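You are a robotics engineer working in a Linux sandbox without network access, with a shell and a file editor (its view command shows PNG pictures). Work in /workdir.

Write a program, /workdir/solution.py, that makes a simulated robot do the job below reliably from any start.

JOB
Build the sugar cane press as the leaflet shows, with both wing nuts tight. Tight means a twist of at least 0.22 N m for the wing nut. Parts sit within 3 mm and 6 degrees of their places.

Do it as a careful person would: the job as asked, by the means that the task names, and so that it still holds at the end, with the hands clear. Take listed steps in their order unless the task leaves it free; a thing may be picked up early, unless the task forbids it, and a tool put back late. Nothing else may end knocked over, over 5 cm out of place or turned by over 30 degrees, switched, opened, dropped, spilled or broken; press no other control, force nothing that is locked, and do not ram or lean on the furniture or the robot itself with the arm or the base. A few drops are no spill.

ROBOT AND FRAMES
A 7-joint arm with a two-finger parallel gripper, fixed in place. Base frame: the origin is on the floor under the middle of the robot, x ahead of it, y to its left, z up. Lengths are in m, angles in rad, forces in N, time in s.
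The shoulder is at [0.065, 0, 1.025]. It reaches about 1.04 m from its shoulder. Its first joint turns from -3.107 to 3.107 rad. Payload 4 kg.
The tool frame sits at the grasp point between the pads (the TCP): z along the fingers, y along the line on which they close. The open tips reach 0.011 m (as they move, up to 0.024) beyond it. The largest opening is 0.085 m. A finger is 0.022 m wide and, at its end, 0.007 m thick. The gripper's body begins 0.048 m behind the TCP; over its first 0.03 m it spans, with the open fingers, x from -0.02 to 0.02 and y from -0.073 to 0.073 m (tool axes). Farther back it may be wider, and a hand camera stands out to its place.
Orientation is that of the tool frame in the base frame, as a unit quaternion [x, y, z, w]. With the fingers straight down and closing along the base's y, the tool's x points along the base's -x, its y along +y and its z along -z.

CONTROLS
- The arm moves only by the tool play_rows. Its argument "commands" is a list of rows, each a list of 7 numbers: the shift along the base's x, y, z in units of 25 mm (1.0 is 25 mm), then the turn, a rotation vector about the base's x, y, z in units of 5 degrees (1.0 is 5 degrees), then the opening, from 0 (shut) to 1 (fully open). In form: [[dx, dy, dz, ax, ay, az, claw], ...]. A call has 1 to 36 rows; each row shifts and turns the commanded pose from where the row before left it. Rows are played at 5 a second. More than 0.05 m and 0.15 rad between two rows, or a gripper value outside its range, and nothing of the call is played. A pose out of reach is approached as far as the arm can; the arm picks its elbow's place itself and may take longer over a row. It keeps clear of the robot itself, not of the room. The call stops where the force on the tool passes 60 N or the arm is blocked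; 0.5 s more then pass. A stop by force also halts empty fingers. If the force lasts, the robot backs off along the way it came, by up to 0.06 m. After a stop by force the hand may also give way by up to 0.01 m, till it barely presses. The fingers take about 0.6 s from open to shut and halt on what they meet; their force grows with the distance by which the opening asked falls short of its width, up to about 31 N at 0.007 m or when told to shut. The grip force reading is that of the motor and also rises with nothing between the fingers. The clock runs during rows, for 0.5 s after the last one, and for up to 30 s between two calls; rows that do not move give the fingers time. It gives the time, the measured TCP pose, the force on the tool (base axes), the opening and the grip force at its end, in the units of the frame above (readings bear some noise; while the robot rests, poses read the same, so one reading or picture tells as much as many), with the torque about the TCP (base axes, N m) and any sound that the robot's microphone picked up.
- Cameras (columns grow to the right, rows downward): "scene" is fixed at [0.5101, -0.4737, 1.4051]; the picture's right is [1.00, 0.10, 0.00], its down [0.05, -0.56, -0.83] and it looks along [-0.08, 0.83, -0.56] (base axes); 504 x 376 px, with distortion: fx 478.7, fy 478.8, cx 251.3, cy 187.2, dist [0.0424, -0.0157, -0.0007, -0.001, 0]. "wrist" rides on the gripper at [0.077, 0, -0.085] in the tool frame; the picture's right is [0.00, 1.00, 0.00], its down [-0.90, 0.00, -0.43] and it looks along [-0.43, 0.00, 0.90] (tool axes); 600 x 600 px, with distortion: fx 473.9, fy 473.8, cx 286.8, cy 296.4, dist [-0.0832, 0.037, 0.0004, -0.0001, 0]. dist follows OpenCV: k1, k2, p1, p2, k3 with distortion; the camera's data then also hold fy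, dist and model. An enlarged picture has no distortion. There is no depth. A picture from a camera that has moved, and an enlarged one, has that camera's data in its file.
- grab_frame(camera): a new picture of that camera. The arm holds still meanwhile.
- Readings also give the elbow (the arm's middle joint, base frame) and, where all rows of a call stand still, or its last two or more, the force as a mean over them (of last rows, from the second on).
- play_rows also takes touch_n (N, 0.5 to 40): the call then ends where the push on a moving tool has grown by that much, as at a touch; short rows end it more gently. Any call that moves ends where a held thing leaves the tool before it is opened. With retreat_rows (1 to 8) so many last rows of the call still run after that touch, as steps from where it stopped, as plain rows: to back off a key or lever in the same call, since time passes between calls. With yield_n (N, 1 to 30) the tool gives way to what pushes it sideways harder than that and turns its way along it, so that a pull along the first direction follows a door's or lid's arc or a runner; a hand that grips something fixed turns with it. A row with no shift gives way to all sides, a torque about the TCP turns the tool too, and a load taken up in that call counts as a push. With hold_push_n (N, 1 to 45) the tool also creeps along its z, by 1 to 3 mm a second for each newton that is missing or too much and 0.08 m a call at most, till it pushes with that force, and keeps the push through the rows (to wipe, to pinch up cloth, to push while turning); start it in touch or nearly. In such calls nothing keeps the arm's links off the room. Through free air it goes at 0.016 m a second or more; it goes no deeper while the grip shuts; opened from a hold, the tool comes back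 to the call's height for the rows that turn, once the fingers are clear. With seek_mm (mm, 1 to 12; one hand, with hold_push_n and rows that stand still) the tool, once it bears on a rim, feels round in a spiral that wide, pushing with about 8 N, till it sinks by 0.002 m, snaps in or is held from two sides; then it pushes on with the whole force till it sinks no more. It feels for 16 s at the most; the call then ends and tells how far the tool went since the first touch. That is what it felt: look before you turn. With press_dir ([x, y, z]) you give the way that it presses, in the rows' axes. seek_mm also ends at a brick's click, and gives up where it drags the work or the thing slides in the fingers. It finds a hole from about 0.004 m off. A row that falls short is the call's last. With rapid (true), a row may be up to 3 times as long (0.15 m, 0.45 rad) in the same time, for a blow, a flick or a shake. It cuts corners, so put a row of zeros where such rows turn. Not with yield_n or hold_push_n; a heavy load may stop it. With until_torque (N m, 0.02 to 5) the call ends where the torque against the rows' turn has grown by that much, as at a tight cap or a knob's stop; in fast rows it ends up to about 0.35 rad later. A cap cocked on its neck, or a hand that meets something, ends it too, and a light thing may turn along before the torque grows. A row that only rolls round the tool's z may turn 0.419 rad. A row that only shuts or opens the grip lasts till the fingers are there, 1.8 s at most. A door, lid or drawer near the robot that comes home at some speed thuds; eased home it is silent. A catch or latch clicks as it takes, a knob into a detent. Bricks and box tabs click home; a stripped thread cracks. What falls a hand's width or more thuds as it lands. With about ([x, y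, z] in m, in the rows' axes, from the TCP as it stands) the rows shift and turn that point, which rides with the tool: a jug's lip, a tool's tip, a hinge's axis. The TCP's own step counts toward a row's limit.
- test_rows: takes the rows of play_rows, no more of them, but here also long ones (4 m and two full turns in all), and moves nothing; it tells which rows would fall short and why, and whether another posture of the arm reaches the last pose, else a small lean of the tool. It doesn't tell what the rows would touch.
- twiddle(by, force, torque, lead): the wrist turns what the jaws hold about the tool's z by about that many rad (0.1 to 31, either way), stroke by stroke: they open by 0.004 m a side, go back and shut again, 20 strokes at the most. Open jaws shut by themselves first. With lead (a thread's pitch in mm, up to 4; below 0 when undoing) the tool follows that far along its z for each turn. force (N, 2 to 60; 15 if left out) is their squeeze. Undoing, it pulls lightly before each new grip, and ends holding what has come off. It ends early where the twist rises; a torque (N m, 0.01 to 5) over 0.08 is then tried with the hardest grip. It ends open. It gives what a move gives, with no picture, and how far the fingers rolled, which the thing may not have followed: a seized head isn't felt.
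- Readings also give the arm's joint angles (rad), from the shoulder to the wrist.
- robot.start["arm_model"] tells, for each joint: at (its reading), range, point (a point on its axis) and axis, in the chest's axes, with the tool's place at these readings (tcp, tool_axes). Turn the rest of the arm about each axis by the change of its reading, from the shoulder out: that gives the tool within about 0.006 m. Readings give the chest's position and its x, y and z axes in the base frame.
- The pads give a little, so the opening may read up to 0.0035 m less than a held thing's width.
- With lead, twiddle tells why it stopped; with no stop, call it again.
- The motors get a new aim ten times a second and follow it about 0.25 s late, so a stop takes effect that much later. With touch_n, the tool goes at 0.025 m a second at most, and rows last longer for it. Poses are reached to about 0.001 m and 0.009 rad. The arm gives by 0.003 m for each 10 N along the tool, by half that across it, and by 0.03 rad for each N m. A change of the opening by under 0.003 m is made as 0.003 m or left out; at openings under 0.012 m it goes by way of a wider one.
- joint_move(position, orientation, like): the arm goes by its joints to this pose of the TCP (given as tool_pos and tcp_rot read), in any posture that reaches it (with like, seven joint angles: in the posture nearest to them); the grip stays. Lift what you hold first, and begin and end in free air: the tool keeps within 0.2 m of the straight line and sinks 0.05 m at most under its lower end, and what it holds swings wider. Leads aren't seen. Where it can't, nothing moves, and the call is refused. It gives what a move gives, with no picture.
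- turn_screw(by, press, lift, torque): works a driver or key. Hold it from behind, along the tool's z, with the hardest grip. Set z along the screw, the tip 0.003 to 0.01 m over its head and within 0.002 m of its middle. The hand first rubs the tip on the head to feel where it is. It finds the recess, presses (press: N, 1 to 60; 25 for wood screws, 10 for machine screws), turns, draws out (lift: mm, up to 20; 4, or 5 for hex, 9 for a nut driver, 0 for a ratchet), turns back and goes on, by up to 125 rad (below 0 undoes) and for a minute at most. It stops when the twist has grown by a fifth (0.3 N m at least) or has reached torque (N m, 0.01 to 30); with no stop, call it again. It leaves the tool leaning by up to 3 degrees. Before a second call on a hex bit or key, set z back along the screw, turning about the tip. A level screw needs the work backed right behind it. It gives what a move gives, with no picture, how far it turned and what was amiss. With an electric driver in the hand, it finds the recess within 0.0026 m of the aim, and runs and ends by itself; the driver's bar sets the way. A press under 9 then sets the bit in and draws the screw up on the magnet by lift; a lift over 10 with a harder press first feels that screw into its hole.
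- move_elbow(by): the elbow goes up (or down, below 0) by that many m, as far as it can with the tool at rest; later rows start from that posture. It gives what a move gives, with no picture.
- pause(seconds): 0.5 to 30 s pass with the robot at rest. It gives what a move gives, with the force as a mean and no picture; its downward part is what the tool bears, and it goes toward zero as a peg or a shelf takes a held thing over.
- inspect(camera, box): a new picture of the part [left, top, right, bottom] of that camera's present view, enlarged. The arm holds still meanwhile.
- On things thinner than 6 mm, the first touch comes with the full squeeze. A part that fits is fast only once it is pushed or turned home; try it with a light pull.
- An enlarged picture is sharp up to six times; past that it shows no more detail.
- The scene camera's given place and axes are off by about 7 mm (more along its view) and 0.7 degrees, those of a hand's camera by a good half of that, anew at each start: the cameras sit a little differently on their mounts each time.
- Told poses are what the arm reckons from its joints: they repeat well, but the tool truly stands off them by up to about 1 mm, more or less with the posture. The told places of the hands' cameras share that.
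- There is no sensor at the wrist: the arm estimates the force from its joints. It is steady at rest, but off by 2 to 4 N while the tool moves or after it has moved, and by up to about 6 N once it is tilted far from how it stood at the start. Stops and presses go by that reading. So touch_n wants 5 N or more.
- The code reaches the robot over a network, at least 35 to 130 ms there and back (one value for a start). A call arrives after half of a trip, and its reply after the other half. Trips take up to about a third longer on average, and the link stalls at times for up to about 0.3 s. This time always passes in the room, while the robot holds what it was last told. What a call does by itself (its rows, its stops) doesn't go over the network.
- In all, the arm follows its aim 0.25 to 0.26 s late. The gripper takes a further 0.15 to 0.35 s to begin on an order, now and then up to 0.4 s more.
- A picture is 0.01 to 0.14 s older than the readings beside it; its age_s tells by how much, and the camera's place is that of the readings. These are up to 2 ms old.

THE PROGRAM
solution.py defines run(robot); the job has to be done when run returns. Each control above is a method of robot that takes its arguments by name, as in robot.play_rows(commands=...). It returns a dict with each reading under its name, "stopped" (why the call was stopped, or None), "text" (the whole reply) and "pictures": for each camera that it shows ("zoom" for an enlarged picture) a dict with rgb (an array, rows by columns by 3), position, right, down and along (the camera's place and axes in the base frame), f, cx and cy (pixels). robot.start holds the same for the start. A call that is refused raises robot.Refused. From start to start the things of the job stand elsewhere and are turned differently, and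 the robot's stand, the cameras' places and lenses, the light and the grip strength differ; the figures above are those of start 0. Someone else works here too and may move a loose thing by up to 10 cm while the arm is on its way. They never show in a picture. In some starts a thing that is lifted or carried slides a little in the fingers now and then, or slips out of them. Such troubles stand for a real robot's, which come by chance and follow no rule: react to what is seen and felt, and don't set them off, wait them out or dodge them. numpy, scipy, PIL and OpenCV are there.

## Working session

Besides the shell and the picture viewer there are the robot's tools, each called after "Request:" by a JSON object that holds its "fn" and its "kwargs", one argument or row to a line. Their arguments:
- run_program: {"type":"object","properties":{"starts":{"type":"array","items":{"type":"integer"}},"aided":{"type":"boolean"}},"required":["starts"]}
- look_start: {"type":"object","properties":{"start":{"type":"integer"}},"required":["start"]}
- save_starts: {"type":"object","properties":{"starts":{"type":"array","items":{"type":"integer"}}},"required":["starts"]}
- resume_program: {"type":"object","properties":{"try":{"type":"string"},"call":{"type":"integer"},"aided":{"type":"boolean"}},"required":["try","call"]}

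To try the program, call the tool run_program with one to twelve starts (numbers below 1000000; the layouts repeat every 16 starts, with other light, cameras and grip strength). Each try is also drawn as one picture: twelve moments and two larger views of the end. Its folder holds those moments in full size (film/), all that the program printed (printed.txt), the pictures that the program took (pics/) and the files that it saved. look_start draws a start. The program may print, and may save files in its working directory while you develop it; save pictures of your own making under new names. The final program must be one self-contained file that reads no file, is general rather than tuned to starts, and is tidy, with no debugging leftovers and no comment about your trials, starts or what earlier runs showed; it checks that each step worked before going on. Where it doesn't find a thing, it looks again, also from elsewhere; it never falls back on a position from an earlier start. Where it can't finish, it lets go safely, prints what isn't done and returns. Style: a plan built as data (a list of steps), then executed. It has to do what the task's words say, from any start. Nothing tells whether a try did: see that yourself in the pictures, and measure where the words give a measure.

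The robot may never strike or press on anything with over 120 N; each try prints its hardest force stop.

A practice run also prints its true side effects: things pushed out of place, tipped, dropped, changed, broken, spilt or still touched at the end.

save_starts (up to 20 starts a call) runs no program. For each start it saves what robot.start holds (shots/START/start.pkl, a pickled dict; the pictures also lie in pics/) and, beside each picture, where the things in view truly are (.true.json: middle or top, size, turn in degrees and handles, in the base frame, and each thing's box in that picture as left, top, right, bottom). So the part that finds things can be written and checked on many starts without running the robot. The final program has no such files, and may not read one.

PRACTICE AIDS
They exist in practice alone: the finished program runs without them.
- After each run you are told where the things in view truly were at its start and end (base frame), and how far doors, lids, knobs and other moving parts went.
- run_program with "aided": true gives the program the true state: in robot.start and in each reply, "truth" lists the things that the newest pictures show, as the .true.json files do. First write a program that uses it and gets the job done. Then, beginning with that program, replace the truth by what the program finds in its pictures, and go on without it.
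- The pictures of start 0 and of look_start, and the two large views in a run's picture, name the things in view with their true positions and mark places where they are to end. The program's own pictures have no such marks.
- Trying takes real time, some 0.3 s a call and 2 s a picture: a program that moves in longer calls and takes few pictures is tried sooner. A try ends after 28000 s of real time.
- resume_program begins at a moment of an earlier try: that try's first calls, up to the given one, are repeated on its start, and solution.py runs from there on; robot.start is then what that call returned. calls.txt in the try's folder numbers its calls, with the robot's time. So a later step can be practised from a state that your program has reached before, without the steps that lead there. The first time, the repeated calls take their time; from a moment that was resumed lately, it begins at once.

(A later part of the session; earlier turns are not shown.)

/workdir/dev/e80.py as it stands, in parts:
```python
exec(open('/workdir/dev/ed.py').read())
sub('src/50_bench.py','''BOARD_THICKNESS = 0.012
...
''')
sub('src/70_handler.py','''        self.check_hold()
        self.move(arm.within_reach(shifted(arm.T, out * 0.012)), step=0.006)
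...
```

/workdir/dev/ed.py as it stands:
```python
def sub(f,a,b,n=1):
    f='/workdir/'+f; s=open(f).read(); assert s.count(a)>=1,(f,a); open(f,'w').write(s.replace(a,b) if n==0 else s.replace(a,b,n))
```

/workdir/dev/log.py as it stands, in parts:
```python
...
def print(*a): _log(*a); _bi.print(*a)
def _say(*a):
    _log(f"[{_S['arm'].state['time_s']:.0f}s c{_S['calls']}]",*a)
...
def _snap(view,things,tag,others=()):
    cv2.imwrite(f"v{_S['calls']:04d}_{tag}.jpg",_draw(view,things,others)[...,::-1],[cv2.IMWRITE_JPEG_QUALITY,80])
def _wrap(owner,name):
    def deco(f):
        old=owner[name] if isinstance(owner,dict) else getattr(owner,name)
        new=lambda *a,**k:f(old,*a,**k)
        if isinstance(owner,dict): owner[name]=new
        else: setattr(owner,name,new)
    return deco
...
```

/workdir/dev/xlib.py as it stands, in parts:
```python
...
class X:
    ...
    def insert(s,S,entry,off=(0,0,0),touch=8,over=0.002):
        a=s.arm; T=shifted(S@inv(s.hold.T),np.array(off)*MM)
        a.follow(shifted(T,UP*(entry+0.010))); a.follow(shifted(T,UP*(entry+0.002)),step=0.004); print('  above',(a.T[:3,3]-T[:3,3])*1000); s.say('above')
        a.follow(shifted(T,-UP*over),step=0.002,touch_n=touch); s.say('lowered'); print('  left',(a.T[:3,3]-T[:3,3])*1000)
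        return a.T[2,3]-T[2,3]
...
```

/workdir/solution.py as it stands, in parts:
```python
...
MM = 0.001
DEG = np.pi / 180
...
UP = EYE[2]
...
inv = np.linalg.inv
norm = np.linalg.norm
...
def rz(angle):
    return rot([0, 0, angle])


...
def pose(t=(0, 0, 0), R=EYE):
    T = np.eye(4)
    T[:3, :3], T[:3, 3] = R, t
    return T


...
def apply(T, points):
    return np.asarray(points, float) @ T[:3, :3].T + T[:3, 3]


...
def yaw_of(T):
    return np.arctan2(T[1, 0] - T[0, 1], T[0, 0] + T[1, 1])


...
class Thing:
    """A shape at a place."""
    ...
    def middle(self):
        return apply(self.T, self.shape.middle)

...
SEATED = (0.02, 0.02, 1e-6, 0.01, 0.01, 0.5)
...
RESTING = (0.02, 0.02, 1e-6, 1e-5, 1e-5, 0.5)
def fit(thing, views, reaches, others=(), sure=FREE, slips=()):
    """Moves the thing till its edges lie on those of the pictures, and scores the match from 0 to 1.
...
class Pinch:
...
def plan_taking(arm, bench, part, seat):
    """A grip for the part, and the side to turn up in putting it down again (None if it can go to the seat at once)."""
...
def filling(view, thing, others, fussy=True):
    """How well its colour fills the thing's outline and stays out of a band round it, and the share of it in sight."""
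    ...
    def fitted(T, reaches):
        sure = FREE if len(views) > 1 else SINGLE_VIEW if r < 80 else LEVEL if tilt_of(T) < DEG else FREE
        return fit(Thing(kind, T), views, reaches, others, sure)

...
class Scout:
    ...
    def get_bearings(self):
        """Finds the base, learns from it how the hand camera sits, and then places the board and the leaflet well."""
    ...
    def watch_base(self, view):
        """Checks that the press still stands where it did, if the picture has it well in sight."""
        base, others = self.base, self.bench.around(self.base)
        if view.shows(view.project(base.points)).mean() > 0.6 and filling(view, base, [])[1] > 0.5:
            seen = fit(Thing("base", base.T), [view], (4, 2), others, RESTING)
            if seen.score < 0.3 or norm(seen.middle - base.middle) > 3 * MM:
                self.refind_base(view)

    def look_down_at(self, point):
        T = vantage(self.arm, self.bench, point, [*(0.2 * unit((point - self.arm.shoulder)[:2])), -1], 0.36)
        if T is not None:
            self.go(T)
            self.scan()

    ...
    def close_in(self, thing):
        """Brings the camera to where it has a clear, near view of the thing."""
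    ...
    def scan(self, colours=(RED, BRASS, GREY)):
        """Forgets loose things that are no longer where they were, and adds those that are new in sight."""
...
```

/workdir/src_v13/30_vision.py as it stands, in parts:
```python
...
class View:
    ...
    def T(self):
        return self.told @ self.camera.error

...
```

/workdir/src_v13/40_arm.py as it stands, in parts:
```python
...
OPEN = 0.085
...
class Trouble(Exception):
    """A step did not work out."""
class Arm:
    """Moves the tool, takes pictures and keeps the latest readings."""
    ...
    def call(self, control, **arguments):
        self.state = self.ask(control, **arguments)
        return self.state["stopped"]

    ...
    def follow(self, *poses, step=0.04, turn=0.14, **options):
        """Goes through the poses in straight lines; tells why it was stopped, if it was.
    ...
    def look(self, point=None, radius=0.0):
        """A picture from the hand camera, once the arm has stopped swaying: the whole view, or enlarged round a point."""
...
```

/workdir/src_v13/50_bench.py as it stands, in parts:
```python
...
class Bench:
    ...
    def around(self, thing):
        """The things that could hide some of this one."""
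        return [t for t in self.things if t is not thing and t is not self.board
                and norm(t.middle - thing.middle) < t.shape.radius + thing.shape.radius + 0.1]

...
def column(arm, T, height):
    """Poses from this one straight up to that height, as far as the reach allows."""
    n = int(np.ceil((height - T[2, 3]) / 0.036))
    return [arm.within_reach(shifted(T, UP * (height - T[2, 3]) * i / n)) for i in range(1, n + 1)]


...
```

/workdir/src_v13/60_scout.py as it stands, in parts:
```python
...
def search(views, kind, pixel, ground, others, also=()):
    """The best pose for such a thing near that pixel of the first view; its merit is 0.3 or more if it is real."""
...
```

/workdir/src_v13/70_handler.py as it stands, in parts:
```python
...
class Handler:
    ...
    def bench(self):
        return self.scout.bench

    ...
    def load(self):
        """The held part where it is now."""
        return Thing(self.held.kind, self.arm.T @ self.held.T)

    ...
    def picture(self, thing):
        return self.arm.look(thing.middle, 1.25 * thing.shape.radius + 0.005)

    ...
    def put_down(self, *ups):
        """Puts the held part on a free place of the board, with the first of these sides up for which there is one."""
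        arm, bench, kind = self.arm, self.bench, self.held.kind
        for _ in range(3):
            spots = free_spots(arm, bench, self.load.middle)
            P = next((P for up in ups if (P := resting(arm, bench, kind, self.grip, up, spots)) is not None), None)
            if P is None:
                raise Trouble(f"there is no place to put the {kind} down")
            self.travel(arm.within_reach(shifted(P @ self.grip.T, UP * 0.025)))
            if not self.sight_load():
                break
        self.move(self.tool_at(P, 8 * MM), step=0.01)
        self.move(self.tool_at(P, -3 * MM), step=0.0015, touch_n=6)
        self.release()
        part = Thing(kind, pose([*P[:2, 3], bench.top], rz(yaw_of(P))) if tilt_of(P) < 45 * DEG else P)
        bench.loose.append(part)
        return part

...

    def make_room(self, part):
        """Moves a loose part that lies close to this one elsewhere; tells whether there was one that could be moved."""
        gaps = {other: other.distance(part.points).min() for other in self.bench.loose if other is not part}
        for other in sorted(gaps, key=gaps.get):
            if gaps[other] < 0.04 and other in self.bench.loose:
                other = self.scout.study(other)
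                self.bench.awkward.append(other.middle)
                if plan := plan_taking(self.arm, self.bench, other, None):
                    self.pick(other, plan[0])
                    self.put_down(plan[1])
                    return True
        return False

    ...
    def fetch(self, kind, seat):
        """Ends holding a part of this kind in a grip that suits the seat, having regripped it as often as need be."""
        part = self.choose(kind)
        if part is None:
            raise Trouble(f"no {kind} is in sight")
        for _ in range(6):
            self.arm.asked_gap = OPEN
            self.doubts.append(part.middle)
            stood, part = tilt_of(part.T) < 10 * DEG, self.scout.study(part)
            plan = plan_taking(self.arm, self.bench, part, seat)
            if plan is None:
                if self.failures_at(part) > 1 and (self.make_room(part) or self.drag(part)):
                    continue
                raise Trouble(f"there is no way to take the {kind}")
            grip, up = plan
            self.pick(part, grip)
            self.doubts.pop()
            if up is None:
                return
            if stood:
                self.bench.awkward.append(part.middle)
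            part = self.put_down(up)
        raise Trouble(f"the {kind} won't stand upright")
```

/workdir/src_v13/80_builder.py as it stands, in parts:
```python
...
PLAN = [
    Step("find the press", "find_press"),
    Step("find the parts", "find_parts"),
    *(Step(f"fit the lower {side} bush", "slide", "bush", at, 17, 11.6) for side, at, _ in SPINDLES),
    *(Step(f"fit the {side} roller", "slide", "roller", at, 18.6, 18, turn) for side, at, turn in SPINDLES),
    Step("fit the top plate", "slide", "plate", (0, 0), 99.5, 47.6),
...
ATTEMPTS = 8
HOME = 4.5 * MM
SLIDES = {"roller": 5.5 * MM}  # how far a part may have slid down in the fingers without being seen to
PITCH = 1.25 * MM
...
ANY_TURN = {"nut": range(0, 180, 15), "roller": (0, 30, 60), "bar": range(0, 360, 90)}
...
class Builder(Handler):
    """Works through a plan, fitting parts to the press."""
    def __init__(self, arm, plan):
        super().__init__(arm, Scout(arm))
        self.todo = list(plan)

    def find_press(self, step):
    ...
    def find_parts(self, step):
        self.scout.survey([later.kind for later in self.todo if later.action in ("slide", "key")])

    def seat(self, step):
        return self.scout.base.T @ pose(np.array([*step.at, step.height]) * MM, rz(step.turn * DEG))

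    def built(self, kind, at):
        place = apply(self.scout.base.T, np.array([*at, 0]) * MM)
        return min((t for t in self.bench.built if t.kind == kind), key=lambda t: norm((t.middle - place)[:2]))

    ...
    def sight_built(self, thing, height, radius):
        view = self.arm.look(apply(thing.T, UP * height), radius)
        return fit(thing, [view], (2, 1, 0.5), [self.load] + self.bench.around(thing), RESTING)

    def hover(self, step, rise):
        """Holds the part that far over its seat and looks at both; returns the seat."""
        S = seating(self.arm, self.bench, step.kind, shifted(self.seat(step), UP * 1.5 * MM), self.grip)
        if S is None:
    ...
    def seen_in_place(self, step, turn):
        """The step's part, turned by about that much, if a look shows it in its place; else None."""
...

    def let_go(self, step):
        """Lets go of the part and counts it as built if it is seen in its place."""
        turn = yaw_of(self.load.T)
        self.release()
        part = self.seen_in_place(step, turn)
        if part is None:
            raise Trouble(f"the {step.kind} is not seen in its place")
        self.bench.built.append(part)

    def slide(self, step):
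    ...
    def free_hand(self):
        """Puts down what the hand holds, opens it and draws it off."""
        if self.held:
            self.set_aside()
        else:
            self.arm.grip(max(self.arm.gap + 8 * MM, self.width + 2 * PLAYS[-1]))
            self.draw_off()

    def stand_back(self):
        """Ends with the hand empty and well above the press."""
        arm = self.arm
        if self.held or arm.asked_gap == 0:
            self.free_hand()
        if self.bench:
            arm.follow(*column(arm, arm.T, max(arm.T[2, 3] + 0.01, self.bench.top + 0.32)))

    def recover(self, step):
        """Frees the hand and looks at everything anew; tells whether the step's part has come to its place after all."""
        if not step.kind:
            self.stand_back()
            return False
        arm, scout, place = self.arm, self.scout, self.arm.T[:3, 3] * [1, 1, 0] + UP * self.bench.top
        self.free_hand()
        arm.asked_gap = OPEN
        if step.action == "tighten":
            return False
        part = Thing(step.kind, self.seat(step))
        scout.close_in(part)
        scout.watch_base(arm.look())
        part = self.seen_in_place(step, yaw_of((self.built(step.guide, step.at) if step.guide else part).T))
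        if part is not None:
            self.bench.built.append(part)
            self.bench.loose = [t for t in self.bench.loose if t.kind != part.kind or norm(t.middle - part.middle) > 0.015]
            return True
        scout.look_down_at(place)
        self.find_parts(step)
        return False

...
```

```bash
cd /workdir; python3 dev/mont.py /tmp/m3.png 4 380 runs/082_start147/pics/{477,488,491,493,495,505,517,526,534,546,570,585}_zoom.png; wc -l runs/082_start147/calls.txt; sed -n 470,560p runs/082_start147/calls.txt | awk '{printf "%s:%s:%s ", $1,$2,substr($4,1,4)}'; ls runs/082_start147; cat dev/log.py; cat src/50_bench.py
```

```text
1127 runs/082_start147/calls.txt
470:528.5:play 471:529.5:play 472:531.3:play 473:531.5:insp 474:531.7:insp 475:533.6:play 476:533.7:insp 477:534.0:insp 478:534.4:insp 479:534.8:insp 480:538.4:play 481:540.2:play 482:540.4:insp 483:543.9:play 484:544.0:insp 485:544.3:insp 486:544.6:insp 487:545.0:insp 488:548.4:play 489:548.5:insp 490:552.0:play 491:553.8:join 492:556.2:play 493:556.4:insp 494:556.6:insp 495:556.8:insp 496:557.1:insp 497:557.5:insp 498:557.8:insp 499:558.2:insp 500:560.7:play 501:560.8:insp 502:561.1:insp 503:561.4:insp 504:561.7:insp 505:562.1:insp 506:562.5:insp 507:562.8:insp 508:563.1:insp 509:563.6:insp 510:564.0:insp 511:564.5:insp 512:566.3:play 513:566.4:insp 514:568.3:play 515:568.4:insp 516:570.9:play 517:571.0:insp 518:571.3:insp 519:571.6:insp 520:571.9:insp 521:572.3:insp 522:572.8:insp 523:574.6:play 524:574.7:insp 525:576.6:play 526:576.7:insp 527:581.4:play 528:582.3:play 529:582.5:insp 530:583.6:play 531:585.2:play 532:586.7:play 533:587.9:play 534:589.3:play 535:589.5:insp 536:593.9:play 537:597.0:play 538:598.2:play 539:598.4:insp 540:599.7:play 541:601.4:play 542:602.2:play 543:604.2:play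 544:606.8:play 545:607.9:play 546:609.1:play 547:613.1:play 548:614.3:play 549:614.4:insp 550:614.6:insp 551:614.9:insp 552:615.2:insp 553:615.6:insp 554:615.9:insp 555:616.3:insp 556:616.7:insp 557:617.2:insp 558:619.0:play 559:619.1:insp 560:621.8:play calls.txt
film
film.png
pics
printed.txt
solution.py
import pickle as _pk, time as _tm, traceback as _tb
np.set_printoptions(precision=1,suppress=True,linewidth=200)
_S=dict(n=0,calls=0,pics=0,arm=None,t0=_tm.time(),views=[])
def show(T): return f"{T[:3,3]*1000} yaw {yaw_of(T)/DEG:.1f} lean {rotvec(swing(UP,T[:3,2]))[:2]/DEG}"
import builtins as _bi
def _log(*a):
    with open('log.txt','a') as f: _bi.print(*a,file=f)
def print(*a): _log(*a); _bi.print(*a)
def _say(*a):
    _log(f"[{_S['arm'].state['time_s']:.0f}s c{_S['calls']}]",*a)
def _draw(view,things,others=()):
    im=view.rgb.copy()
    for th in things:
        p,t=view.edges_of(th,[o for o in list(things)+list(others) if o is not th])
        for u in view.project(apply(th.T,p)): cv2.circle(im,tuple(np.round(u*16).astype(int)),14,(0,255,255) if th.kind in('base','plate','bar') else (255,0,255),-1,cv2.LINE_AA,4)
    return im
def _snap(view,things,tag,others=()):
    cv2.imwrite(f"v{_S['calls']:04d}_{tag}.jpg",_draw(view,things,others)[...,::-1],[cv2.IMWRITE_JPEG_QUALITY,80])
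def _wrap(owner,name):
    def deco(f):
        old=owner[name] if isinstance(owner,dict) else getattr(owner,name)
        new=lambda *a,**k:f(old,*a,**k)
        if isinstance(owner,dict): owner[name]=new
        else: setattr(owner,name,new)
    return deco
@_wrap(Arm,'__init__')
def _(old,s,robot): old(s,robot); _S['arm']=s
@_wrap(Arm,'ask')
def _(old,s,control,**k):
    _S['calls']+=1; return old(s,control,**k)
@_wrap(Handler,'check_hold')
def _(old,s):
    try: old(s)
    except Trouble: _say(f'   LOST gap {s.arm.gap*1000:.1f} for {s.width*1000:.1f}'); raise
@_wrap(Scout,'go')
def _(old,s,*a):
    r=old(s,*a); r or _say('   NOT ARRIVED',(s.arm.T-a[0])[:3,3]*1000,s.arm.q); return r
@_wrap(Scout,'refind_base')
def _(old,s,view,*a):
    T=s.base.T; old(s,view,*a); _say('   REFIND base',show(inv(T)@s.base.T)); _snap(view,[s.base],'refind')
@_wrap(Trouble,'__init__')
def _(old,s,*a): old(s,*a); _say('   trouble:',*a)
for _n in('find_press','find_parts','slide','key','tighten','stand_back'):
    @_wrap(Builder,_n)
    def _(old,s,*a):
        try: return old(s,*a)
        except Trouble: raise
        except Exception: print('BUG',_tb.format_exc()[-1500:]); raise
@_wrap(Arm,'call')
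def _(old,s,control,**k):
    r=old(s,control,**k); st=s.state
    snd=[l[:160] for l in st['text'].splitlines() if any(w in l.lower() for w in('sound','heard','leant','out of reach','thud'))]
    if (r and not 'touch_n' in k) or snd or control not in('play_rows','joint_move'): _say('   call',control,'stop:',(r or '')[:90],'F',np.array(st['ft_force']),'gap',round(st['finger_gap']*1000,1),f'q3 {s.q[2]:.2f}',snd or '')
    return r
@_wrap(Arm,'look')
def _(old,s,*a):
    _S['pics']+=1; v=_S['view']=old(s,*a); _S['prev']=_S.get('last'); _S['last']=v
    _S['views'].append((_S['calls'],v.f,v.centre,v.told,s.T,s.gap)); return v
def _rel(s,T): return show(inv(s.bench.board.T)@T)
@_wrap(Scout,'get_bearings')
def _(old,s):
    old(s); c=s.arm.camera; _say('bearings base',show(s.base.T),'cam',c.error[:3,3]*1000,rotvec(c.error)/DEG*10,'front',round(s.bench.front,3),'leaflet',[_rel(s,t.T) for t in s.bench.fixed[2:]])
@_wrap(Scout,'scan')
def _(old,s,*a):
    before=list(s.bench.loose); v=old(s,*a); f=lambda t:f"{t.kind}{np.round(apply(inv(s.bench.board.T),t.middle)*1000).astype(int).tolist()}t{tilt_of(t.T)/DEG:.0f}m{t.merit:.2f}"
    ch=['-'+f(t) for t in before if t not in s.bench.loose]+['+'+f(t) for t in s.bench.loose if t not in before]
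    if ch: _say('  scan',' '.join(ch)); _snap(v,s.bench.loose,'scan',s.bench.built)
    return v
@_wrap(Scout,'survey')
def _(old,s,*a): old(s,*a); _say('survey',dict(Counter(t.kind for t in s.bench.loose)))
@_wrap(Scout,'study')
def _(old,s,part):
    m=part.middle; p=old(s,part); _say(f'  study {p.kind} score {p.score:.2f} moved {norm(p.middle-m)*1000:.1f} tilt {tilt_of(p.T)/DEG:.0f}',_rel(s,p.T)); _snap(_S['last'],[p],'study',s.bench.around(p)); return p
@_wrap(globals(),'plan_taking')
def _(old,arm,bench,part,seat):
    t=_tm.time(); r=old(arm,bench,part,seat)
    if r: g,up=r; _say(f"  plan w{g.width*1000:.1f} play {g.play*1000:.1f} lean {180-tilt_of(part.T@g.T)/DEG:.0f} up {up if up is None else round(between(up,UP)/DEG)} {_tm.time()-t:.1f}s")
    else: _pk.dump(([(t.kind,t.T) for t in bench.fixed],[(t.kind,t.T) for t in bench.built],[(t.kind,t.T) for t in bench.loose if t is not part],(part.kind,part.T),seat,arm.q),open(f"stuck{_S['calls']}.pkl",'wb'))
    return r
@_wrap(globals(),'fit')
def _(old,thing,views,reaches,others=(),sure=FREE,slips=()):
    T0,m=thing.T,thing.middle; r=old(thing,views,reaches,others,sure,slips); who=sys._getframe(2).f_code.co_name
    if who=='sight_load': _S['opts'].append(thing)
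    if who in('reach_round','track_base','sight_built') or who=='watch_base' and thing.score<0.42:
        _say(f"   {who} {thing.kind} {thing.score:.2f} shift {(thing.middle-m)*1000} turn {rotvec(thing.T@inv(T0))/DEG}"); _snap(views[-1],[thing],who,others)
    return r
import sys
@_wrap(Handler,'sight_load')
def _(old,s):
    T0,m=s.held.T,s.held.middle; _S['opts']=[]
    try: return old(s)
    finally:
        if s.held: lk=[likeness(_S['last'],t) for t in _S['opts']]; _say(f"   load {lk[0]:.2f}/{max(lk[1:]):.2f} gap {s.arm.gap*1000:.1f} shift {(s.held.middle-m)*1000} turn {rotvec(s.held.T@inv(T0))/DEG}"); _snap(_S['last'],[s.load],'load')
@_wrap(Handler,'move')
def _(old,s,*poses,**k):
    r=old(s,*poses,**k)
    if 'touch_n' in k: _say(f"   guarded{k['touch_n']} {'TOUCH' if r else 'free'} left {(s.arm.T[:3,3]-poses[-1][:3,3])*1000} F {np.array(s.arm.state['ft_force'])}")
    elif norm(s.arm.T[:3,3]-poses[-1][:3,3])>0.002 and not r: _say('   SHORT',(s.arm.T[:3,3]-poses[-1][:3,3])*1000,s.arm.q)
    return r
@_wrap(Handler,'put_down')
def _(old,s,*up):
    p=old(s,*up); _say('  put',_rel(s,p.T)); return p
def _save(s,name):
    pack=lambda ts:[(t.kind,t.T,getattr(t,'merit',1),t.score) for t in ts]; a=s.arm; b=s.bench
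    _pk.dump(dict(arm={k:v for k,v in a.__dict__.items() if k not in('robot','state','camera')},err=a.camera.error,cast=a.camera.cast,fixed=pack(b.fixed),built=pack(b.built),loose=pack(b.loose),front=b.front,awkward=b.awkward,held=s.held and pack([s.held]),width=s.width,calls=_S['calls'],step=_S.get('step')),open(name+'.pkl','wb'))
def _load(robot,f):
    st=_pk.load(open(f,'rb')); a=Arm.__new__(Arm); a.offset=pose(); a.told_mounts=[]; a.__dict__.update(st['arm']); a.robot=robot; a.state=robot.start; a.camera=Camera(); a.camera.error=st['err']; a.camera.cast=st['cast']; _S['arm']=a; _S['calls']=st['calls']; _S['step']=st['step']+2*('awkward' not in st)
    def un(ps):
        out=[]
        for k,T,m,sc in ps: t=Thing(k,T); t.merit,t.score=m,sc; out.append(t)
        return out
    s=Builder(a,PLAN[_S['step']:]); sc=s.scout; fx=un(st['fixed']); b=sc.bench=Bench(fx[0]); b.fixed,b.built,b.loose,b.front=fx,un(st['built']),un(st['loose']),st['front']
    b.awkward=st.get('awkward',[]); s.held=st['held'] and un(st['held'])[0]; s.width=st['width']; return s
@_wrap(Builder,'carry_out')
def _(old,s,step):
    _say('==',step.name); _S['step']=PLAN.index(step); s.bench and _save(s,f"ck{_S['calls']}"); return old(s,step)
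@_wrap(Builder,'recover')
def _(old,s,*a):
    _say('!! recover'); s.bench and _save(s,f"rc{_S['calls']}")
    try: return old(s,*a)
    except Trouble: raise
    except Exception: print('BUG',_tb.format_exc()[-1500:]); raise
@_wrap(globals(),'filling')
def _(old,view,thing,others,*a):
    r=old(view,thing,others,*a)
    if sys._getframe(2).f_code.co_name=='seen_in_place': _say(f"   placed {thing.kind} {thing.score:.2f} fill {r[0]:.2f} shown {r[1]:.2f}"); _snap(view,[thing],'placed',others)
    return r
@_wrap(Builder,'seen_in_place')
def _(old,s,step,turn):
    r=old(s,step,turn); _say('   in place:',r and show(inv(s.seat(step))@r.T)); r or _snap(_S['last'],[],'notplaced'); return r
@_wrap(Builder,'sight_nut')
def _(old,s,nut):
    T=nut.T
    try: old(s,nut)
    finally: _say('   nut',show(inv(T)@nut.T),f"height {(nut.T[2,3]-s.scout.base.T[2,3])*1000-111.5:.1f} YAW {wrap(yaw_of(inv(s.scout.base.T)@nut.T),np.pi)/DEG:.0f}"); _snap(_S['last'],[nut],'nut')
@_wrap(Arm,'roll')
def _(old,s,angle,step,**k):
    g=s.gap; r=old(s,angle,step,**k); st=s.state
    if step<0.39: _say(f"   roll {angle:.2f} gap {g*1000:.1f}>{s.gap*1000:.1f} F {np.array(st['ft_force'])} M {np.round(st['ft_torque'],2).tolist()} q7 {s.q[6]:.2f} q3 {s.q[2]:.2f} gf {st['grip_force']}")
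    return r
@_wrap(Arm,'seek')
def _(old,s):
    p=s.T[:3,3]; old(s); _say('   SEEK',(s.T[:3,3]-p)*1000)
def _resume(path,recover=False,steps=99):
    def run(robot):
        try:
            b=_load(robot,path); b.todo=b.todo[:steps]
            if recover and b.recover(b.todo[0]): b.todo.pop(0)
            b.work(); print('LEFT',[s.name for s in b.todo])
        except Exception: print(_tb.format_exc()[-1500:])
    return run
@_wrap(globals(),'run')
def _(old,robot):
    try: old(robot)
    except Exception: print(_tb.format_exc()[-1500:])
    finally:
        _pk.dump(_S['views'],open('views.pkl','wb')); _say('END pics',_S['pics'],f"real {_tm.time()-_S['t0']:.0f}s")
@_wrap(globals(),'plan_dragging')
def _(old,arm,bench,part):
    r=old(arm,bench,part); _say('  DRAG plan',r and (round(r[0].width*1000),r[1]@bench.board.T[:3,:3]*1000)); return r
@_wrap(Handler,'make_room')
def _(old,s,part):
    r=old(s,part); _say('  MAKE ROOM',r); return r
@_wrap(globals(),'way_inward')
def _(old,arm,bench,load):
    r=old(arm,bench,load); e=bench.from_edge(load.middle)
    if e<0.097 and load.shape.radius<0.08: _say(f'   INWARD {load.kind} edge {e*1000:.0f}',r and (r[1]-arm.T)[:3,3]@bench.board.T[:3,:3]*1000)
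    return r
# ---------------------------------------------------------------- the bench, and ways across it
BOARD_THICKNESS = 0.012
OFF_THE_EDGE = 0.115  # how far from the table's edge small parts are best handled
SLACK = {"board": 0.6 * MM, "holders": 2 * MM, "leaflet": 8 * MM, "base": 0.5 * MM}


class Bench:
    """What stands where on the table."""

    def __init__(self, board):
        self.board = board
        self.fixed = [board, Thing("holders", board.T)]
        self.loose, self.built, self.awkward, self.front = [], [], [], 0.25

    @property
    def top(self):
        return self.board.T[2, 3]

    @property
    def things(self):
        return self.fixed + self.built + self.loose

    def from_edge(self, points):
        """How far the points lie from the table's front edge."""
        return apply(inv(self.board.T), points)[..., 1] + self.front

    def around(self, thing):
        """The things that could hide some of this one."""
        return [t for t in self.things if t is not thing and t is not self.board
                and norm(t.middle - thing.middle) < t.shape.radius + thing.shape.radius + 0.1]

    def room(self, points, need=0.0, enough=0.03):
        """How far the points keep from everything, beyond what they need; for several sets of points, one value each."""
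        need = np.broadcast_to(need, points.shape[:-1])
        room = np.minimum(enough, points[..., 2] - need - (self.top - BOARD_THICKNESS) - SLACK["board"])
        low, high = points.reshape(-1, 3).min(0), points.reshape(-1, 3).max(0)
        for thing in self.things:
            if norm(thing.middle - np.clip(thing.middle, low, high)) < thing.shape.radius + need.max() + enough + 0.01:
                extra = need + SLACK.get(thing.kind, 2 * MM if thing in self.loose else 0.5 * MM)
                own = apply(inv(thing.T), points)
                near = np.maximum(thing.shape.low - own, own - thing.shape.high).max(-1) - extra < room
                room[near] = np.minimum(room[near], thing.shape.distance(own[near]) - extra[near])
        return room.min(-1)

    def hand_room(self, T, gap, enough=0.03):
        points, need = hand_points(round(gap / MM))
        return self.room(apply(T, points), need, enough)

    @contextmanager
    def without(self, part):
        self.loose.remove(part)
        try:
            yield
        finally:
            self.loose.append(part)


def lean_and_heading(T):
    lean = swing(-UP, T[:3, 2])
    return rotvec(lean), yaw_of(lean.T @ T[:3, :3] @ DOWN)


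def tool_pose(at, heading, lean=(0, 0, 0)):
    return pose(at, rot(lean) @ rz(heading) @ DOWN)


def crossing(arm, start, goal):
    """Poses from the start to the goal, turning whichever way keeps the last joint inside its range."""
    (lean0, heading0), (lean1, heading1) = lean_and_heading(start), lean_and_heading(goal)
    shift, ways = goal[:3, 3] - start[:3, 3], []
    for turn in wrap(heading1 - heading0) + np.array([0, -2, 2]) * np.pi:
        n = int(max(norm(shift) / 0.036, np.hypot(turn, norm(lean1 - lean0)) / 0.125)) + 1
        way = [arm.within_reach(tool_pose(start[:3, 3] + s * shift, heading0 + s * turn, lean0 + s * (lean1 - lean0)))
               for s in np.linspace(0, 1, n + 1)]
        end = arm.q[6] + wrap(np.diff([arm.joints(T)[6] for T in [arm.T, *way]])).sum()
        ways.append((abs(end), way))
    return min(ways, key=lambda w: w[0])[1]


def column(arm, T, height):
    """Poses from this one straight up to that height, as far as the reach allows."""
    n = int(np.ceil((height - T[2, 3]) / 0.036))
    return [arm.within_reach(shifted(T, UP * (height - T[2, 3]) * i / n)) for i in range(1, n + 1)]


def route(arm, bench, goal, load):
    """The lowest way up, across and down to the goal that keeps the hand and its load clear."""
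    start, best = arm.T, (-np.inf, None)
    points, need = hand_points(round(max(arm.gap, arm.asked_gap) / MM))
    points, need = np.r_[points[::2], load], np.r_[need[::2], np.zeros(len(load))]
    for height in max(start[2, 3], goal[2, 3]) + np.arange(0, 0.33, 0.03):
        up, down = column(arm, start, height), column(arm, goal, height)[::-1]
        way = up + crossing(arm, ([start] + up)[-1], (down + [goal])[0])[1:-1] + down
        spare = 0.0
        for T in way:
            aside = min(norm((T - end)[:2, 3]) + 0.05 * norm(rotvec(T @ inv(end))) for end in (start, goal))
            wanted = min(0.025, 0.5 * aside - 0.004)
            spare = min(spare, bench.room(apply(T, points), need, wanted) - wanted)
        if spare > best[0]:
            best = spare, way + [goal]
        if spare >= 0:
            break
    return best[1]
```

View /tmp/m3.png

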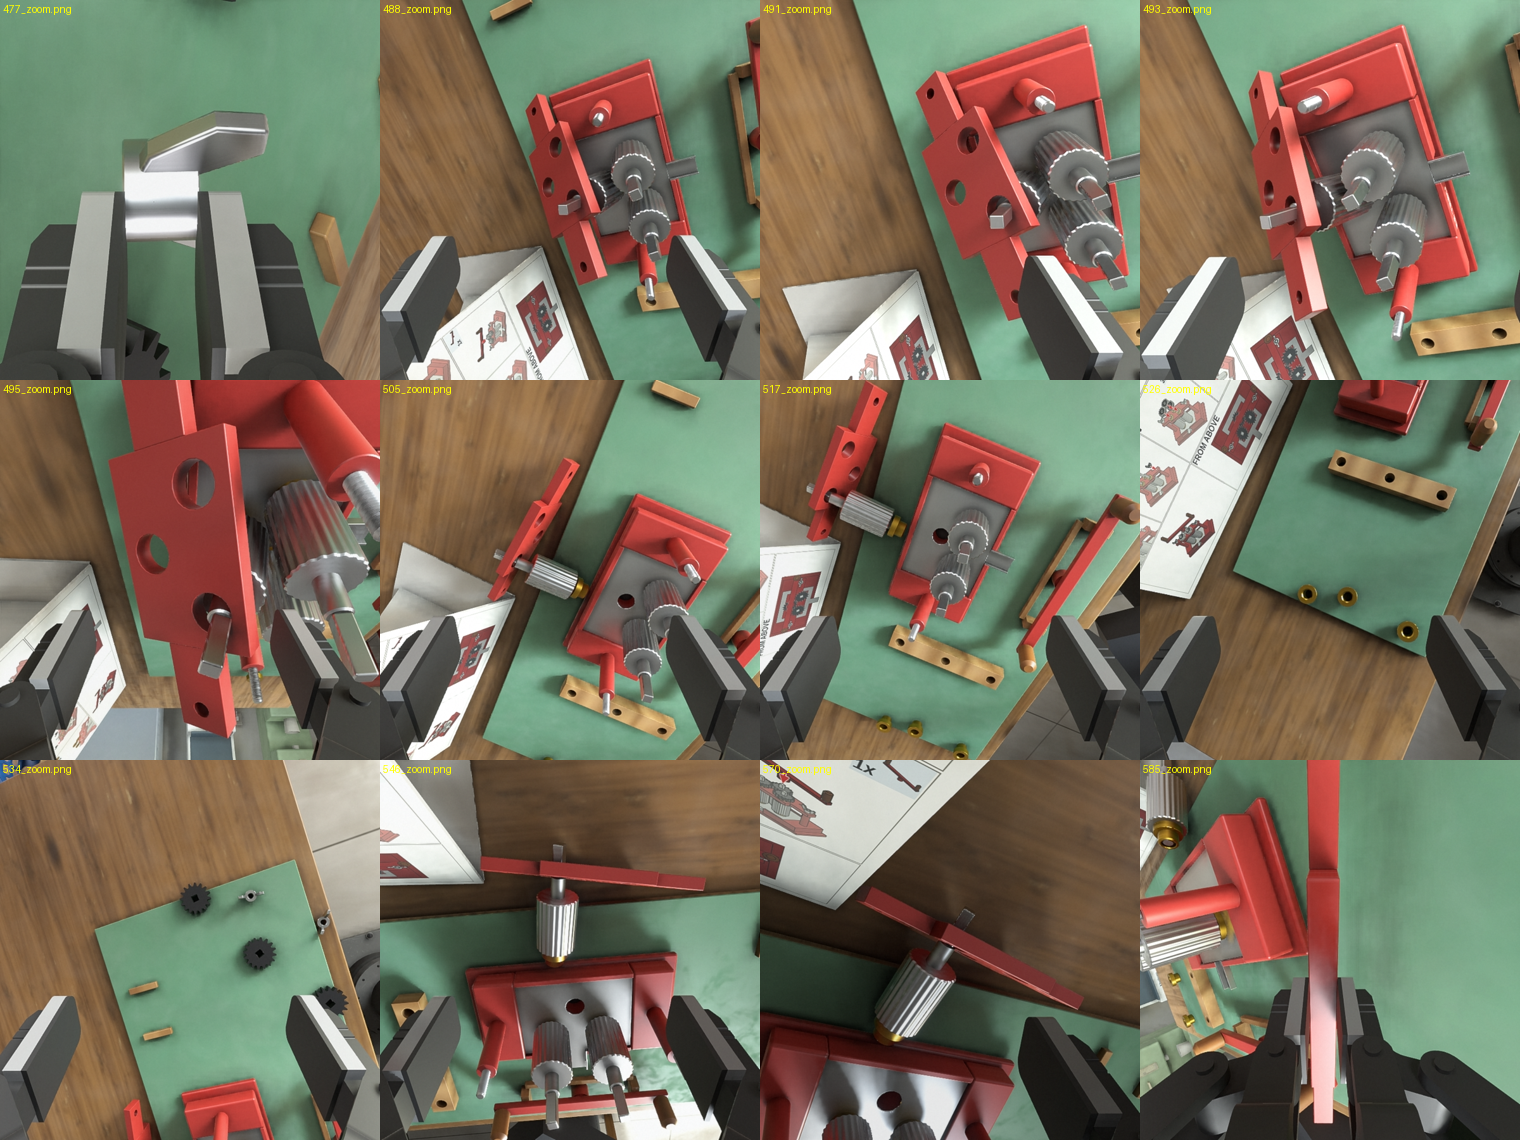

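```bash
cd /workdir; python3 - <<'E'
import glob,re,collections,numpy as np
pos=collections.defaultdict(list); neg=collections.defaultdict(list); sb=collections.defaultdict(list)
for f in glob.glob('runs/07[5-9]_*/log.txt')+glob.glob('runs/080_*/log.txt'):
    L=open(f).read().splitlines(); step=''
    for i,l in enumerate(L):
        if '==' in l: step=l.split('== ')[1]
        m=re.search(r'placed (\w+) ([\d.]+) fill ([-\d.]+) shown ([\d.]+)',l)
        if m and 'upper' not in step:
            (neg if 'None' in L[i+1] else pos)[m[1]].append([float(x) for x in m.groups()[1:]])
        m=re.search(r'sight_built (\w+) ([\d.]+)',l)
        if m: sb[(m[1],step.split()[-1])].append((float(m[2]),f[5:18],l[:14]))
for k in pos: print(k,len(pos[k]),np.percentile(pos[k],[0,2,10,50],axis=0).T.round(2).tolist(),'NEG',neg[k][:8])
for k,v in sb.items(): print(k,len(v),np.percentile([x[0] for x in v],[0,1,5,50]).round(2),sorted(v)[:4])
E
grep -n "def look" -A22 src/40_arm.py; grep -n "def __init__" -A22 src/40_arm.py | head -60; grep -n "def fit" -A45 src/30_vision.py
```

```text
bush 102 [[0.62, 0.63, 0.65, 0.68], [0.5, 0.51, 0.52, 0.57], [0.39, 0.39, 0.4, 0.4]] NEG []
roller 101 [[0.43, 0.45, 0.47, 0.54], [0.54, 0.72, 0.86, 0.95], [0.95, 0.96, 0.97, 1.0]] NEG []
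plate 33 [[0.56, 0.57, 0.58, 0.62], [0.92, 0.93, 0.93, 0.98], [0.79, 0.8, 0.83, 0.85]] NEG []
nut 70 [[0.5, 0.5, 0.52, 0.58], [0.5, 0.51, 0.55, 0.6], [1.0, 1.0, 1.0, 1.0]] NEG []
gear 99 [[0.65, 0.66, 0.7, 0.75], [0.68, 0.69, 0.74, 0.83], [0.85, 0.85, 0.86, 0.88]] NEG []
bar 33 [[0.54, 0.54, 0.6, 0.72], [0.67, 0.68, 0.68, 0.75], [0.49, 0.5, 0.54, 0.58]] NEG []
('roller', 'bush') 99 [0.3  0.31 0.34 0.44] [(0.3, '078_start107/', '[561s c458]   '), (0.31, '080_start118/', '[598s c506]   '), (0.31, '080_start132/', '[622s c547]   '), (0.33, '077_start96/l', '[682s c721]   ')]
('roller', 'gear') 99 [0.26 0.28 0.32 0.44] [(0.26, '077_start97/l', '[1186s c867]  '), (0.28, '078_start103/', '[1486s c1199] '), (0.3, '077_start90/l', '[1392s c1118] '), (0.31, '077_start91/l', '[1384s c1185] ')]
('gear', 'bar') 34 [0.27 0.38 0.61 0.75] [(0.27, '077_start87/l', '[1400s c1057] '), (0.6, '078_start109/', '[1143s c861]  '), (0.61, '077_start93/l', '[1200s c929]  '), (0.61, '077_start95/l', '[1205s c978]  ')]
138:    def look(self, point=None, radius=0.0):
139-        """A picture from the hand camera, once the arm has stopped swaying: the whole view, or enlarged round a point."""
140-        lens, size = self.lens, np.array(self.lens["rgb"].shape[1::-1])
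141-        half, middle = size.min() / 2, size / 2
142-        if point is not None:
143-            p = apply(inv(self.T @ self.mount @ self.camera.error), point)
144-            flat = p[:2] / max(p[2], 0.02)
145-            r2 = min(flat @ flat, 1.0)
146-            half = np.clip(lens["f"] * radius / max(p[2], 0.02), size.min() / 12, half)
147-            middle = lens["f"] * flat * (1 + lens["dist"][0] * r2 + lens["dist"][1] * r2 * r2) + [lens["cx"], lens["cy"]]
148-            middle = np.clip(middle, half, size - half)
149-        for waited in (False, True):
150-            reply = self.ask("inspect", camera="wrist", box=[*(middle - half).tolist(), *(middle + half).tolist()])
151-            view = View(reply["pictures"]["zoom"], self.camera)
152-            if waited or norm((view.told - self.reading @ self.mount)[:3, 3]) < 2 * MM:
153-                break
154-            self.call("pause", seconds=0.8)
155-        self.told_mounts.append(inv(self.reading) @ view.told)
156-        self.offset = self.told_mounts[-1] @ inv(self.mount)
157-        view.hand = Thing("hand", self.T, hand_shape(round(self.gap / MM)))
158-        return view
159-
160-
16:    def __init__(self, robot):
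17-        self.robot, self.state, self.asked_gap = robot, robot.start, OPEN
18-        points = np.array(robot.start["arm_model"]["point"]) + robot.start["chest position"]
19-        self.shoulder = np.r_[points[0, :2], points[1, 2]]
20-        self.lens = robot.start["pictures"]["wrist"]
21-        self.camera, self.offset = Camera(), pose()
22-        self.mount = inv(self.reading) @ View(self.lens, self.camera).told
23-        self.told_mounts = [self.mount]
24-
25-    @property
26-    def reading(self):
27-        return pose(self.state["tool_pos"], Rotation.from_quat(self.state["tcp_rot"]).as_matrix())
28-
29-    @property
30-    def T(self):
31-        """The tool's pose, made to agree with the camera's place in the latest picture."""
32-        return self.reading @ self.offset
33-
34-    @property
35-    def gap(self):
36-        return self.state["finger_gap"]
37-
38-    @property
147:def fit(thing, views, reaches, others=(), sure=FREE, slips=()):
148-    """Moves the thing till its edges lie on those of the pictures, and scores the match from 0 to 1.
149-
150-    reaches: how far off it may be in each round, in mm; sure: how far its shift and turn may stray;
151-    slips: further ways in which it may have moved, each a shift and a turn.
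152-    """
153-    start = Thing(thing.kind, thing.T, thing.shape)
154-    stiffness = inv(np.diag(np.square(sure)) + sum(np.outer(slip, slip) for slip in slips))
155-    for reach in reaches:
156-        traces = [t for t in (Trace(v, thing, reach * MM, others) for v in views) if len(t.points)]
157-        for spread in (5, 3.5, 2.5, 1.8, 1.3, 1.0):
158-            H, g = stiffness.copy(), stiffness @ np.r_[start.middle - thing.middle, rotvec(start.T @ inv(thing.T))]
159-            for trace in traces:
160-                gap, weight, push = trace.match(spread)
161-                J = np.c_[push, np.cross(apply(thing.T, trace.points) - thing.middle, push)]
162-                H += (J.T * weight) @ J / spread ** 2
163-                g += J.T @ (weight * gap) / spread ** 2
164-            H += 1e-3 * np.trace((H - stiffness)[:3, :3]) * np.diag(np.repeat([1, thing.shape.radius ** 2], 3))
165-            if thing.shape.folds == 0:
166-                H[3:, 3:] += 1e12 * np.outer(thing.T[:3, 2], thing.T[:3, 2])
167-            step = np.linalg.solve(H, g)
168-            thing.T = shifted(turned(thing.T, rot(step[3:]), thing.middle), step[:3])
169-    thing.score = np.concatenate([np.zeros(10)] + [t.match(1.2)[1] for t in traces]).mean()
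170-    return thing
171-
172-
173-def sight_fingers(mount, views):
174-    """Where the open fingers seem to be in the tool frame, to a camera that sits as told."""
175-    views = [copy(view) for view in views]
176-    for view in views:
177-        view.told, view.hand, view.camera = mount, None, Camera()
178-    best, sure = Thing("fingers", pose(), open_fingers()), (0.02,) * 3 + (0.01,) * 3
179-    for spacing in np.array([7, 4]) * MM:
180-        starts = [shifted(pose(best.T[:3, 3]), spacing * np.array(at)) for at in product((-1, 0, 1), (-1, 0, 1), range(-2, 3))]
181-        found = [fit(Thing("fingers", T, best.shape), views, (6, 3, 1.5, 0.8, 0.6), sure=sure) for T in starts]
182-        best = max([best, *found], key=lambda fingers: fingers.score)
183-    return best
184-
185-
186-def calibrate(camera, mount, fingers, thing, views):
187-    """Finds the camera's true seat from the fingers and from pictures of one level thing, which it puts where they agree."""
188-    cross, clear = np.r_[EYE[:2], -EYE[:2]], fingers.score > 0.6
189-    camera.error = inv(mount) @ inv(fingers.T) @ mount if clear else pose()
190-    fit(thing, views, (14, 7, 3), sure=LEVEL)
191-    seen = [(v.told, inv(v.T) @ fit(Thing(thing.kind, thing.T), [v], (6, 3, 1.5)).T) for v in views]
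192-    marks, tips = thing.shape.middle + thing.shape.radius / 2 * cross, 0.06 * cross
```

Request:
{"fn": "save_starts", "kwargs": {
  "starts": [147]
}}

```text
shots/147: start.pkl, pics/000_scene.true.json, pics/000_wrist.true.json
```

```bash
cd /workdir; python3 - <<'E'
exec(open('/workdir/dev/ed.py').read())
f='src/80_builder.py'
sub(f,'''        self.todo = list(plan)
''','''        self.todo, self.fitted = list(plan), {}
''')
sub(f,'''        view = self.arm.look(apply(thing.T, UP * height), radius)
        return fit(thing, [view], (2, 1, 0.5), [self.load] + self.bench.around(thing), RESTING)
''','''        view = self.arm.look(apply(thing.T, UP * height), radius)
        seen = fit(Thing(thing.kind, thing.T), [view], (2, 1, 0.5), [self.load] + self.bench.around(thing), RESTING)
        if seen.score < TRACE:
            raise Trouble(f"the {thing.kind} that it goes onto is not seen")
        thing.T = seen.T
''')
sub(f,'''HOME = 4.5 * MM
''','''TRACE = 0.17  # the least score of a fitted part that is still there
HOME = 4.5 * MM
''')
sub(f,'''    def let_go(self, step):
''','''    def count_in(self, step, part):
        self.fitted[step] = part
        self.bench.built.append(part)

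    def let_go(self, step):
''')
sub(f,'''            raise Trouble(f"the {step.kind} is not seen in its place")
        self.bench.built.append(part)
''','''            raise Trouble(f"the {step.kind} is not seen in its place")
        self.count_in(step, part)
''')
s=open(f).read()
a=s.index('    def recover(self, step):'); b=s.index('        for _ in range(3):\n            try:\n                return self.stand_back()')
s=s[:a]+'''    def gone(self, part):
        """Whether a near look has the place of a fitted part in sight and does not show it there."""
        self.scout.close_in(part)
        view, others = self.picture(part), self.bench.around(part)
        options = [Thing(part.kind, part.T @ pose(R=rz(turn * DEG))) for turn in ANY_TURN.get(part.kind, (0,))]
        seen = max((fit(t, [view], (3, 1.5, 0.8), others, SEATED) for t in options), key=lambda t: t.score)
        fill, shown = filling(view, seen, others, False)
        return shown > 0.3 and min(seen.score, fill) < TRACE

    def check_press(self):
        """Takes up again the steps whose parts have been knocked out of the press, unless the plate lies over them."""
        if any(t.kind == "plate" and t.middle[2] > self.bench.top + 0.05 for t in self.bench.things):
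            return
        for step in sorted(self.fitted, key=lambda step: -step.height):
            covered = any(other.at == step.at and other.height > step.height for other in self.fitted)
            if not covered and self.gone(self.fitted[step]):
                print(f"A {step.kind} has come out of the press.")
                self.bench.built.remove(self.fitted.pop(step))
                self.todo.insert(0, step)
                self.scout.scan()
                self.find_parts(step)

    def recover(self, step):
        """Frees the hand, looks at everything anew and brings the list of steps up to date."""
        if not step.kind:
            return self.stand_back()
        arm, scout, place = self.arm, self.scout, self.arm.T[:3, 3] * [1, 1, 0] + UP * self.bench.top
        self.free_hand()
        arm.asked_gap = OPEN
        if step.action == "tighten":
            return
        part = Thing(step.kind, self.seat(step))
        scout.close_in(part)
        scout.watch_base(arm.look())
        part = self.seen_in_place(step, yaw_of((self.built(step.guide, step.at) if step.guide else part).T))
        if part is None:
            scout.look_down_at(place)
            self.find_parts(step)
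        else:
            self.count_in(step, part)
            self.bench.loose = [t for t in self.bench.loose if t.kind != part.kind or norm(t.middle - part.middle) > 0.015]
            self.todo.remove(step)
        self.check_press()

    def carry_out(self, step):
        getattr(self, step.action)(step)
        self.todo.remove(step)

    def work(self):
        """Does the steps in their order, recovering after each mishap, as far as it gets, and stands back."""
        mishaps, upset = Counter(), False
        while self.todo and mishaps[step := self.todo[0]] < ATTEMPTS:
            try:
                (self.recover if upset else self.carry_out)(step)
                upset = False
            except Exception as mishap:
                print(f"To {step.name}: {mishap}.")
                mishaps[step] += 1
                upset = True
'''+s[b:]
open(f,'w').write(s)
f='src/70_handler.py'
sub(f,'''    def make_room(self, part):
''','''    def threaded(self, roller):
        """Whether another loose part hangs on this roller's spindle."""
        axis = apply(roller.T, UP * np.linspace(roller.shape.low[2], roller.shape.high[2], 40)[:, None])
        rings = [(t.shape, apply(inv(t.T), axis)) for t in self.bench.loose if t.kind in ("plate", "bush", "gear")]
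        return any(((own > shape.low) & (own < shape.high)).all(1).any() for shape, own in rings)

    def make_room(self, part):
''')
sub(f,'''            plan = plan_taking(self.arm, self.bench, part, seat)
            if plan is None:
''','''            if kind == "roller" and self.threaded(part) and self.make_room(part):
                continue
            plan = plan_taking(self.arm, self.bench, part, seat)
            if plan is None:
''')
f='dev/log.py'
s=open(f).read()
s+='''
@_wrap(globals(),'filling')
def _(old,view,thing,others,*a):
    r=old(view,thing,others,*a)
    if sys._getframe(2).f_code.co_name=='gone': _say(f"   AUDIT {thing.kind} {thing.score:.2f} fill {r[0]:.2f} shown {r[1]:.2f}"); _snap(view,[thing],'audit',others)
    if sys._getframe(2).f_code.co_name=='seen_in_place': _say(f"   placed {thing.kind} {thing.score:.2f} fill {r[0]:.2f} shown {r[1]:.2f}"); _snap(view,[thing],'placed',others)
    return r
@_wrap(Handler,'threaded')
def _(old,s,p):
    r=old(s,p); r and _say('  THREADED'); return r
'''
s=s.replace("if recover and b.recover(b.todo[0]): b.todo.pop(0)","if recover: b.recover(b.todo[0])")
open(f,'w').write(s)
open('dev/t147.py','w').write('''
class _R:
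    def __init__(s,robot):
        s.r=robot; st=_pk.load(open('/workdir/shots/147/start.pkl','rb')); s.start=st; s.Refused=robot.Refused
    def __getattr__(s,k): return getattr(s.r,k)
def run(robot):
    try:
        a=Arm(_R(robot)); a.call('pause',seconds=0.5)
        a.follow(*column(a,a.T,1.15))
        b=Builder(a,PLAN[8:]); b.scout.get_bearings()
        for st in PLAN[2:8]: b.count_in(st,Thing(st.kind,b.seat(st)))
        b.recover(b.todo[0]); b.work(); print('LEFT',[s.name for s in b.todo])
    except Exception: print(_tb.format_exc()[-1500:])
''')
E
cp solution.py /tmp/solution_v13.py; python3 dev/build.py dev/log.py dev/t147.py; grep -n "def around" -A4 src/50_bench.py; grep -n "def call" -A12 src/40_arm.py
```

```text
2395 lines
27:    def around(self, thing):
28-        """The things that could hide some of this one."""
29-        return [t for t in self.things if t is not thing and t is not self.board
30-                and norm(t.middle - thing.middle) < t.shape.radius + thing.shape.radius + 0.1]
31-
88:    def call(self, control, **arguments):
89-        self.state = self.ask(control, **arguments)
90-        return self.state["stopped"]
91-
92-    def rows(self, poses, step, turn):
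93-        rows, last = [], self.T
94-        for T in poses:
95-            shift, spin = T[:3, 3] - last[:3, 3], rotvec(T @ inv(last))
96-            n = int(np.ceil(max(norm(shift) / step, norm(spin) / turn, 1e-6)))
97-            rows += [[*(shift / n / 0.025), *(spin / n / (5 * DEG)), self.asked_gap / OPEN]] * n
98-            last = T
99-        return np.array(rows).tolist()
100-
```

Request:
{"fn": "resume_program", "kwargs": {
  "try": "082_start147",
  "call": 460
}}

```text
start 147: the program ran to its end; ended at 1228 s after 518 calls; force stops 0; side effects: none; picture: runs/084_start147/film.png
truly, at the start (base frame, m): red press base middle [0.4, 0.357, 0.817], turned -45.0 degrees; brass bush middle [-0.002, 0.525, 0.762], turned -54.0 degrees; brass bush middle [0.077, 0.588, 0.762], turned -28.0 degrees; fluted roller middle [0.171, 0.569, 0.816], turned -12.0 degrees; iron gear middle [0.664, 0.025, 0.758], turned -129.0 degrees; brass bush middle [0.104, 0.644, 0.762], turned 134.0 degrees; brass bush middle [0.103, 0.534, 0.762], turned 117.0 degrees; fluted roller middle [0.422, 0.515, 0.816], turned 125.0 degrees; iron gear middle [0.416, 0.072, 0.758], turned 167.0 degrees; brass bush middle [0.25, 0.559, 0.762], turned -49.0 degrees; brass bush middle [0.201, 0.655, 0.762], turned -148.0 degrees; fluted roller middle [0.327, 0.556, 0.816], turned -155.0 degrees; iron gear middle [0.538, 0.054, 0.758], turned 68.0 degrees; red top plate middle [0.647, 0.223, 0.766], turned -45.0 degrees; turning bar middle [0.293, 0.251, 0.787], turned -45.0 degrees; wing nut middle [0.567, 0.374, 0.76], turned 37.0 degrees
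truly, at the end (base frame, m): red press base middle [0.4, 0.357, 0.817], turned -45.0 degrees; brass bush middle [-0.002, 0.525, 0.762], turned -54.0 degrees; brass bush middle [0.55, 0.21, 0.762], turned -76.0 degrees; fluted roller middle [0.418, 0.332, 0.84], turned -35.0 degrees; iron gear middle [0.664, 0.025, 0.758], turned -129.0 degrees; brass bush middle [0.104, 0.644, 0.762], turned 134.0 degrees; fluted roller middle [0.374, 0.374, 0.84], turned 146.0 degrees; iron gear middle [0.416, 0.072, 0.758], turned 167.0 degrees; brass bush middle [0.568, 0.391, 0.762], turned -37.0 degrees; fluted roller middle [0.604, 0.434, 0.761], turned 135.0 degrees; iron gear middle [0.538, 0.054, 0.758], turned 68.0 degrees; red top plate middle [0.407, 0.364, 0.862], turned 135.0 degrees; turning bar middle [0.293, 0.25, 0.787], turned -45.0 degrees; wing nut middle [0.59, -0.016, 0.763], turned -142.0 degrees; wing nut middle [0.478, -0.029, 0.751], turned 103.0 degrees; green work board middle [0.375, 0.332, 0.756], turned -45.0 degrees
To fit the top plate: the plate is not where it was seen.
To fit the upper back bush: the roller that it goes onto is not seen.
To fit the upper back bush: the roller that it goes onto is not seen.
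To fit the upper back bush: the roller that it goes onto is not seen.
To fit the upper back bush: the roller that it goes onto is not seen.
To fit the upper back bush: the roller that it goes onto is not seen.
To fit the upper back bush: the roller that it goes onto is not seen.
To fit the upper back bush: the roller that it goes onto is not seen.
To fit the upper back bush: the roller that it goes onto is not seen.
LEFT ['fit the upper back bush', 'fit the upper left bush', 'fit the upper right bush', 'put on the left wing nut', 'put on the right wing nut', 'tighten the left wing nut', 'tighten the right wing nut', 'fit the back gear', 'fit the left gear', 'fit the right gear', 'fit the turning bar']
```

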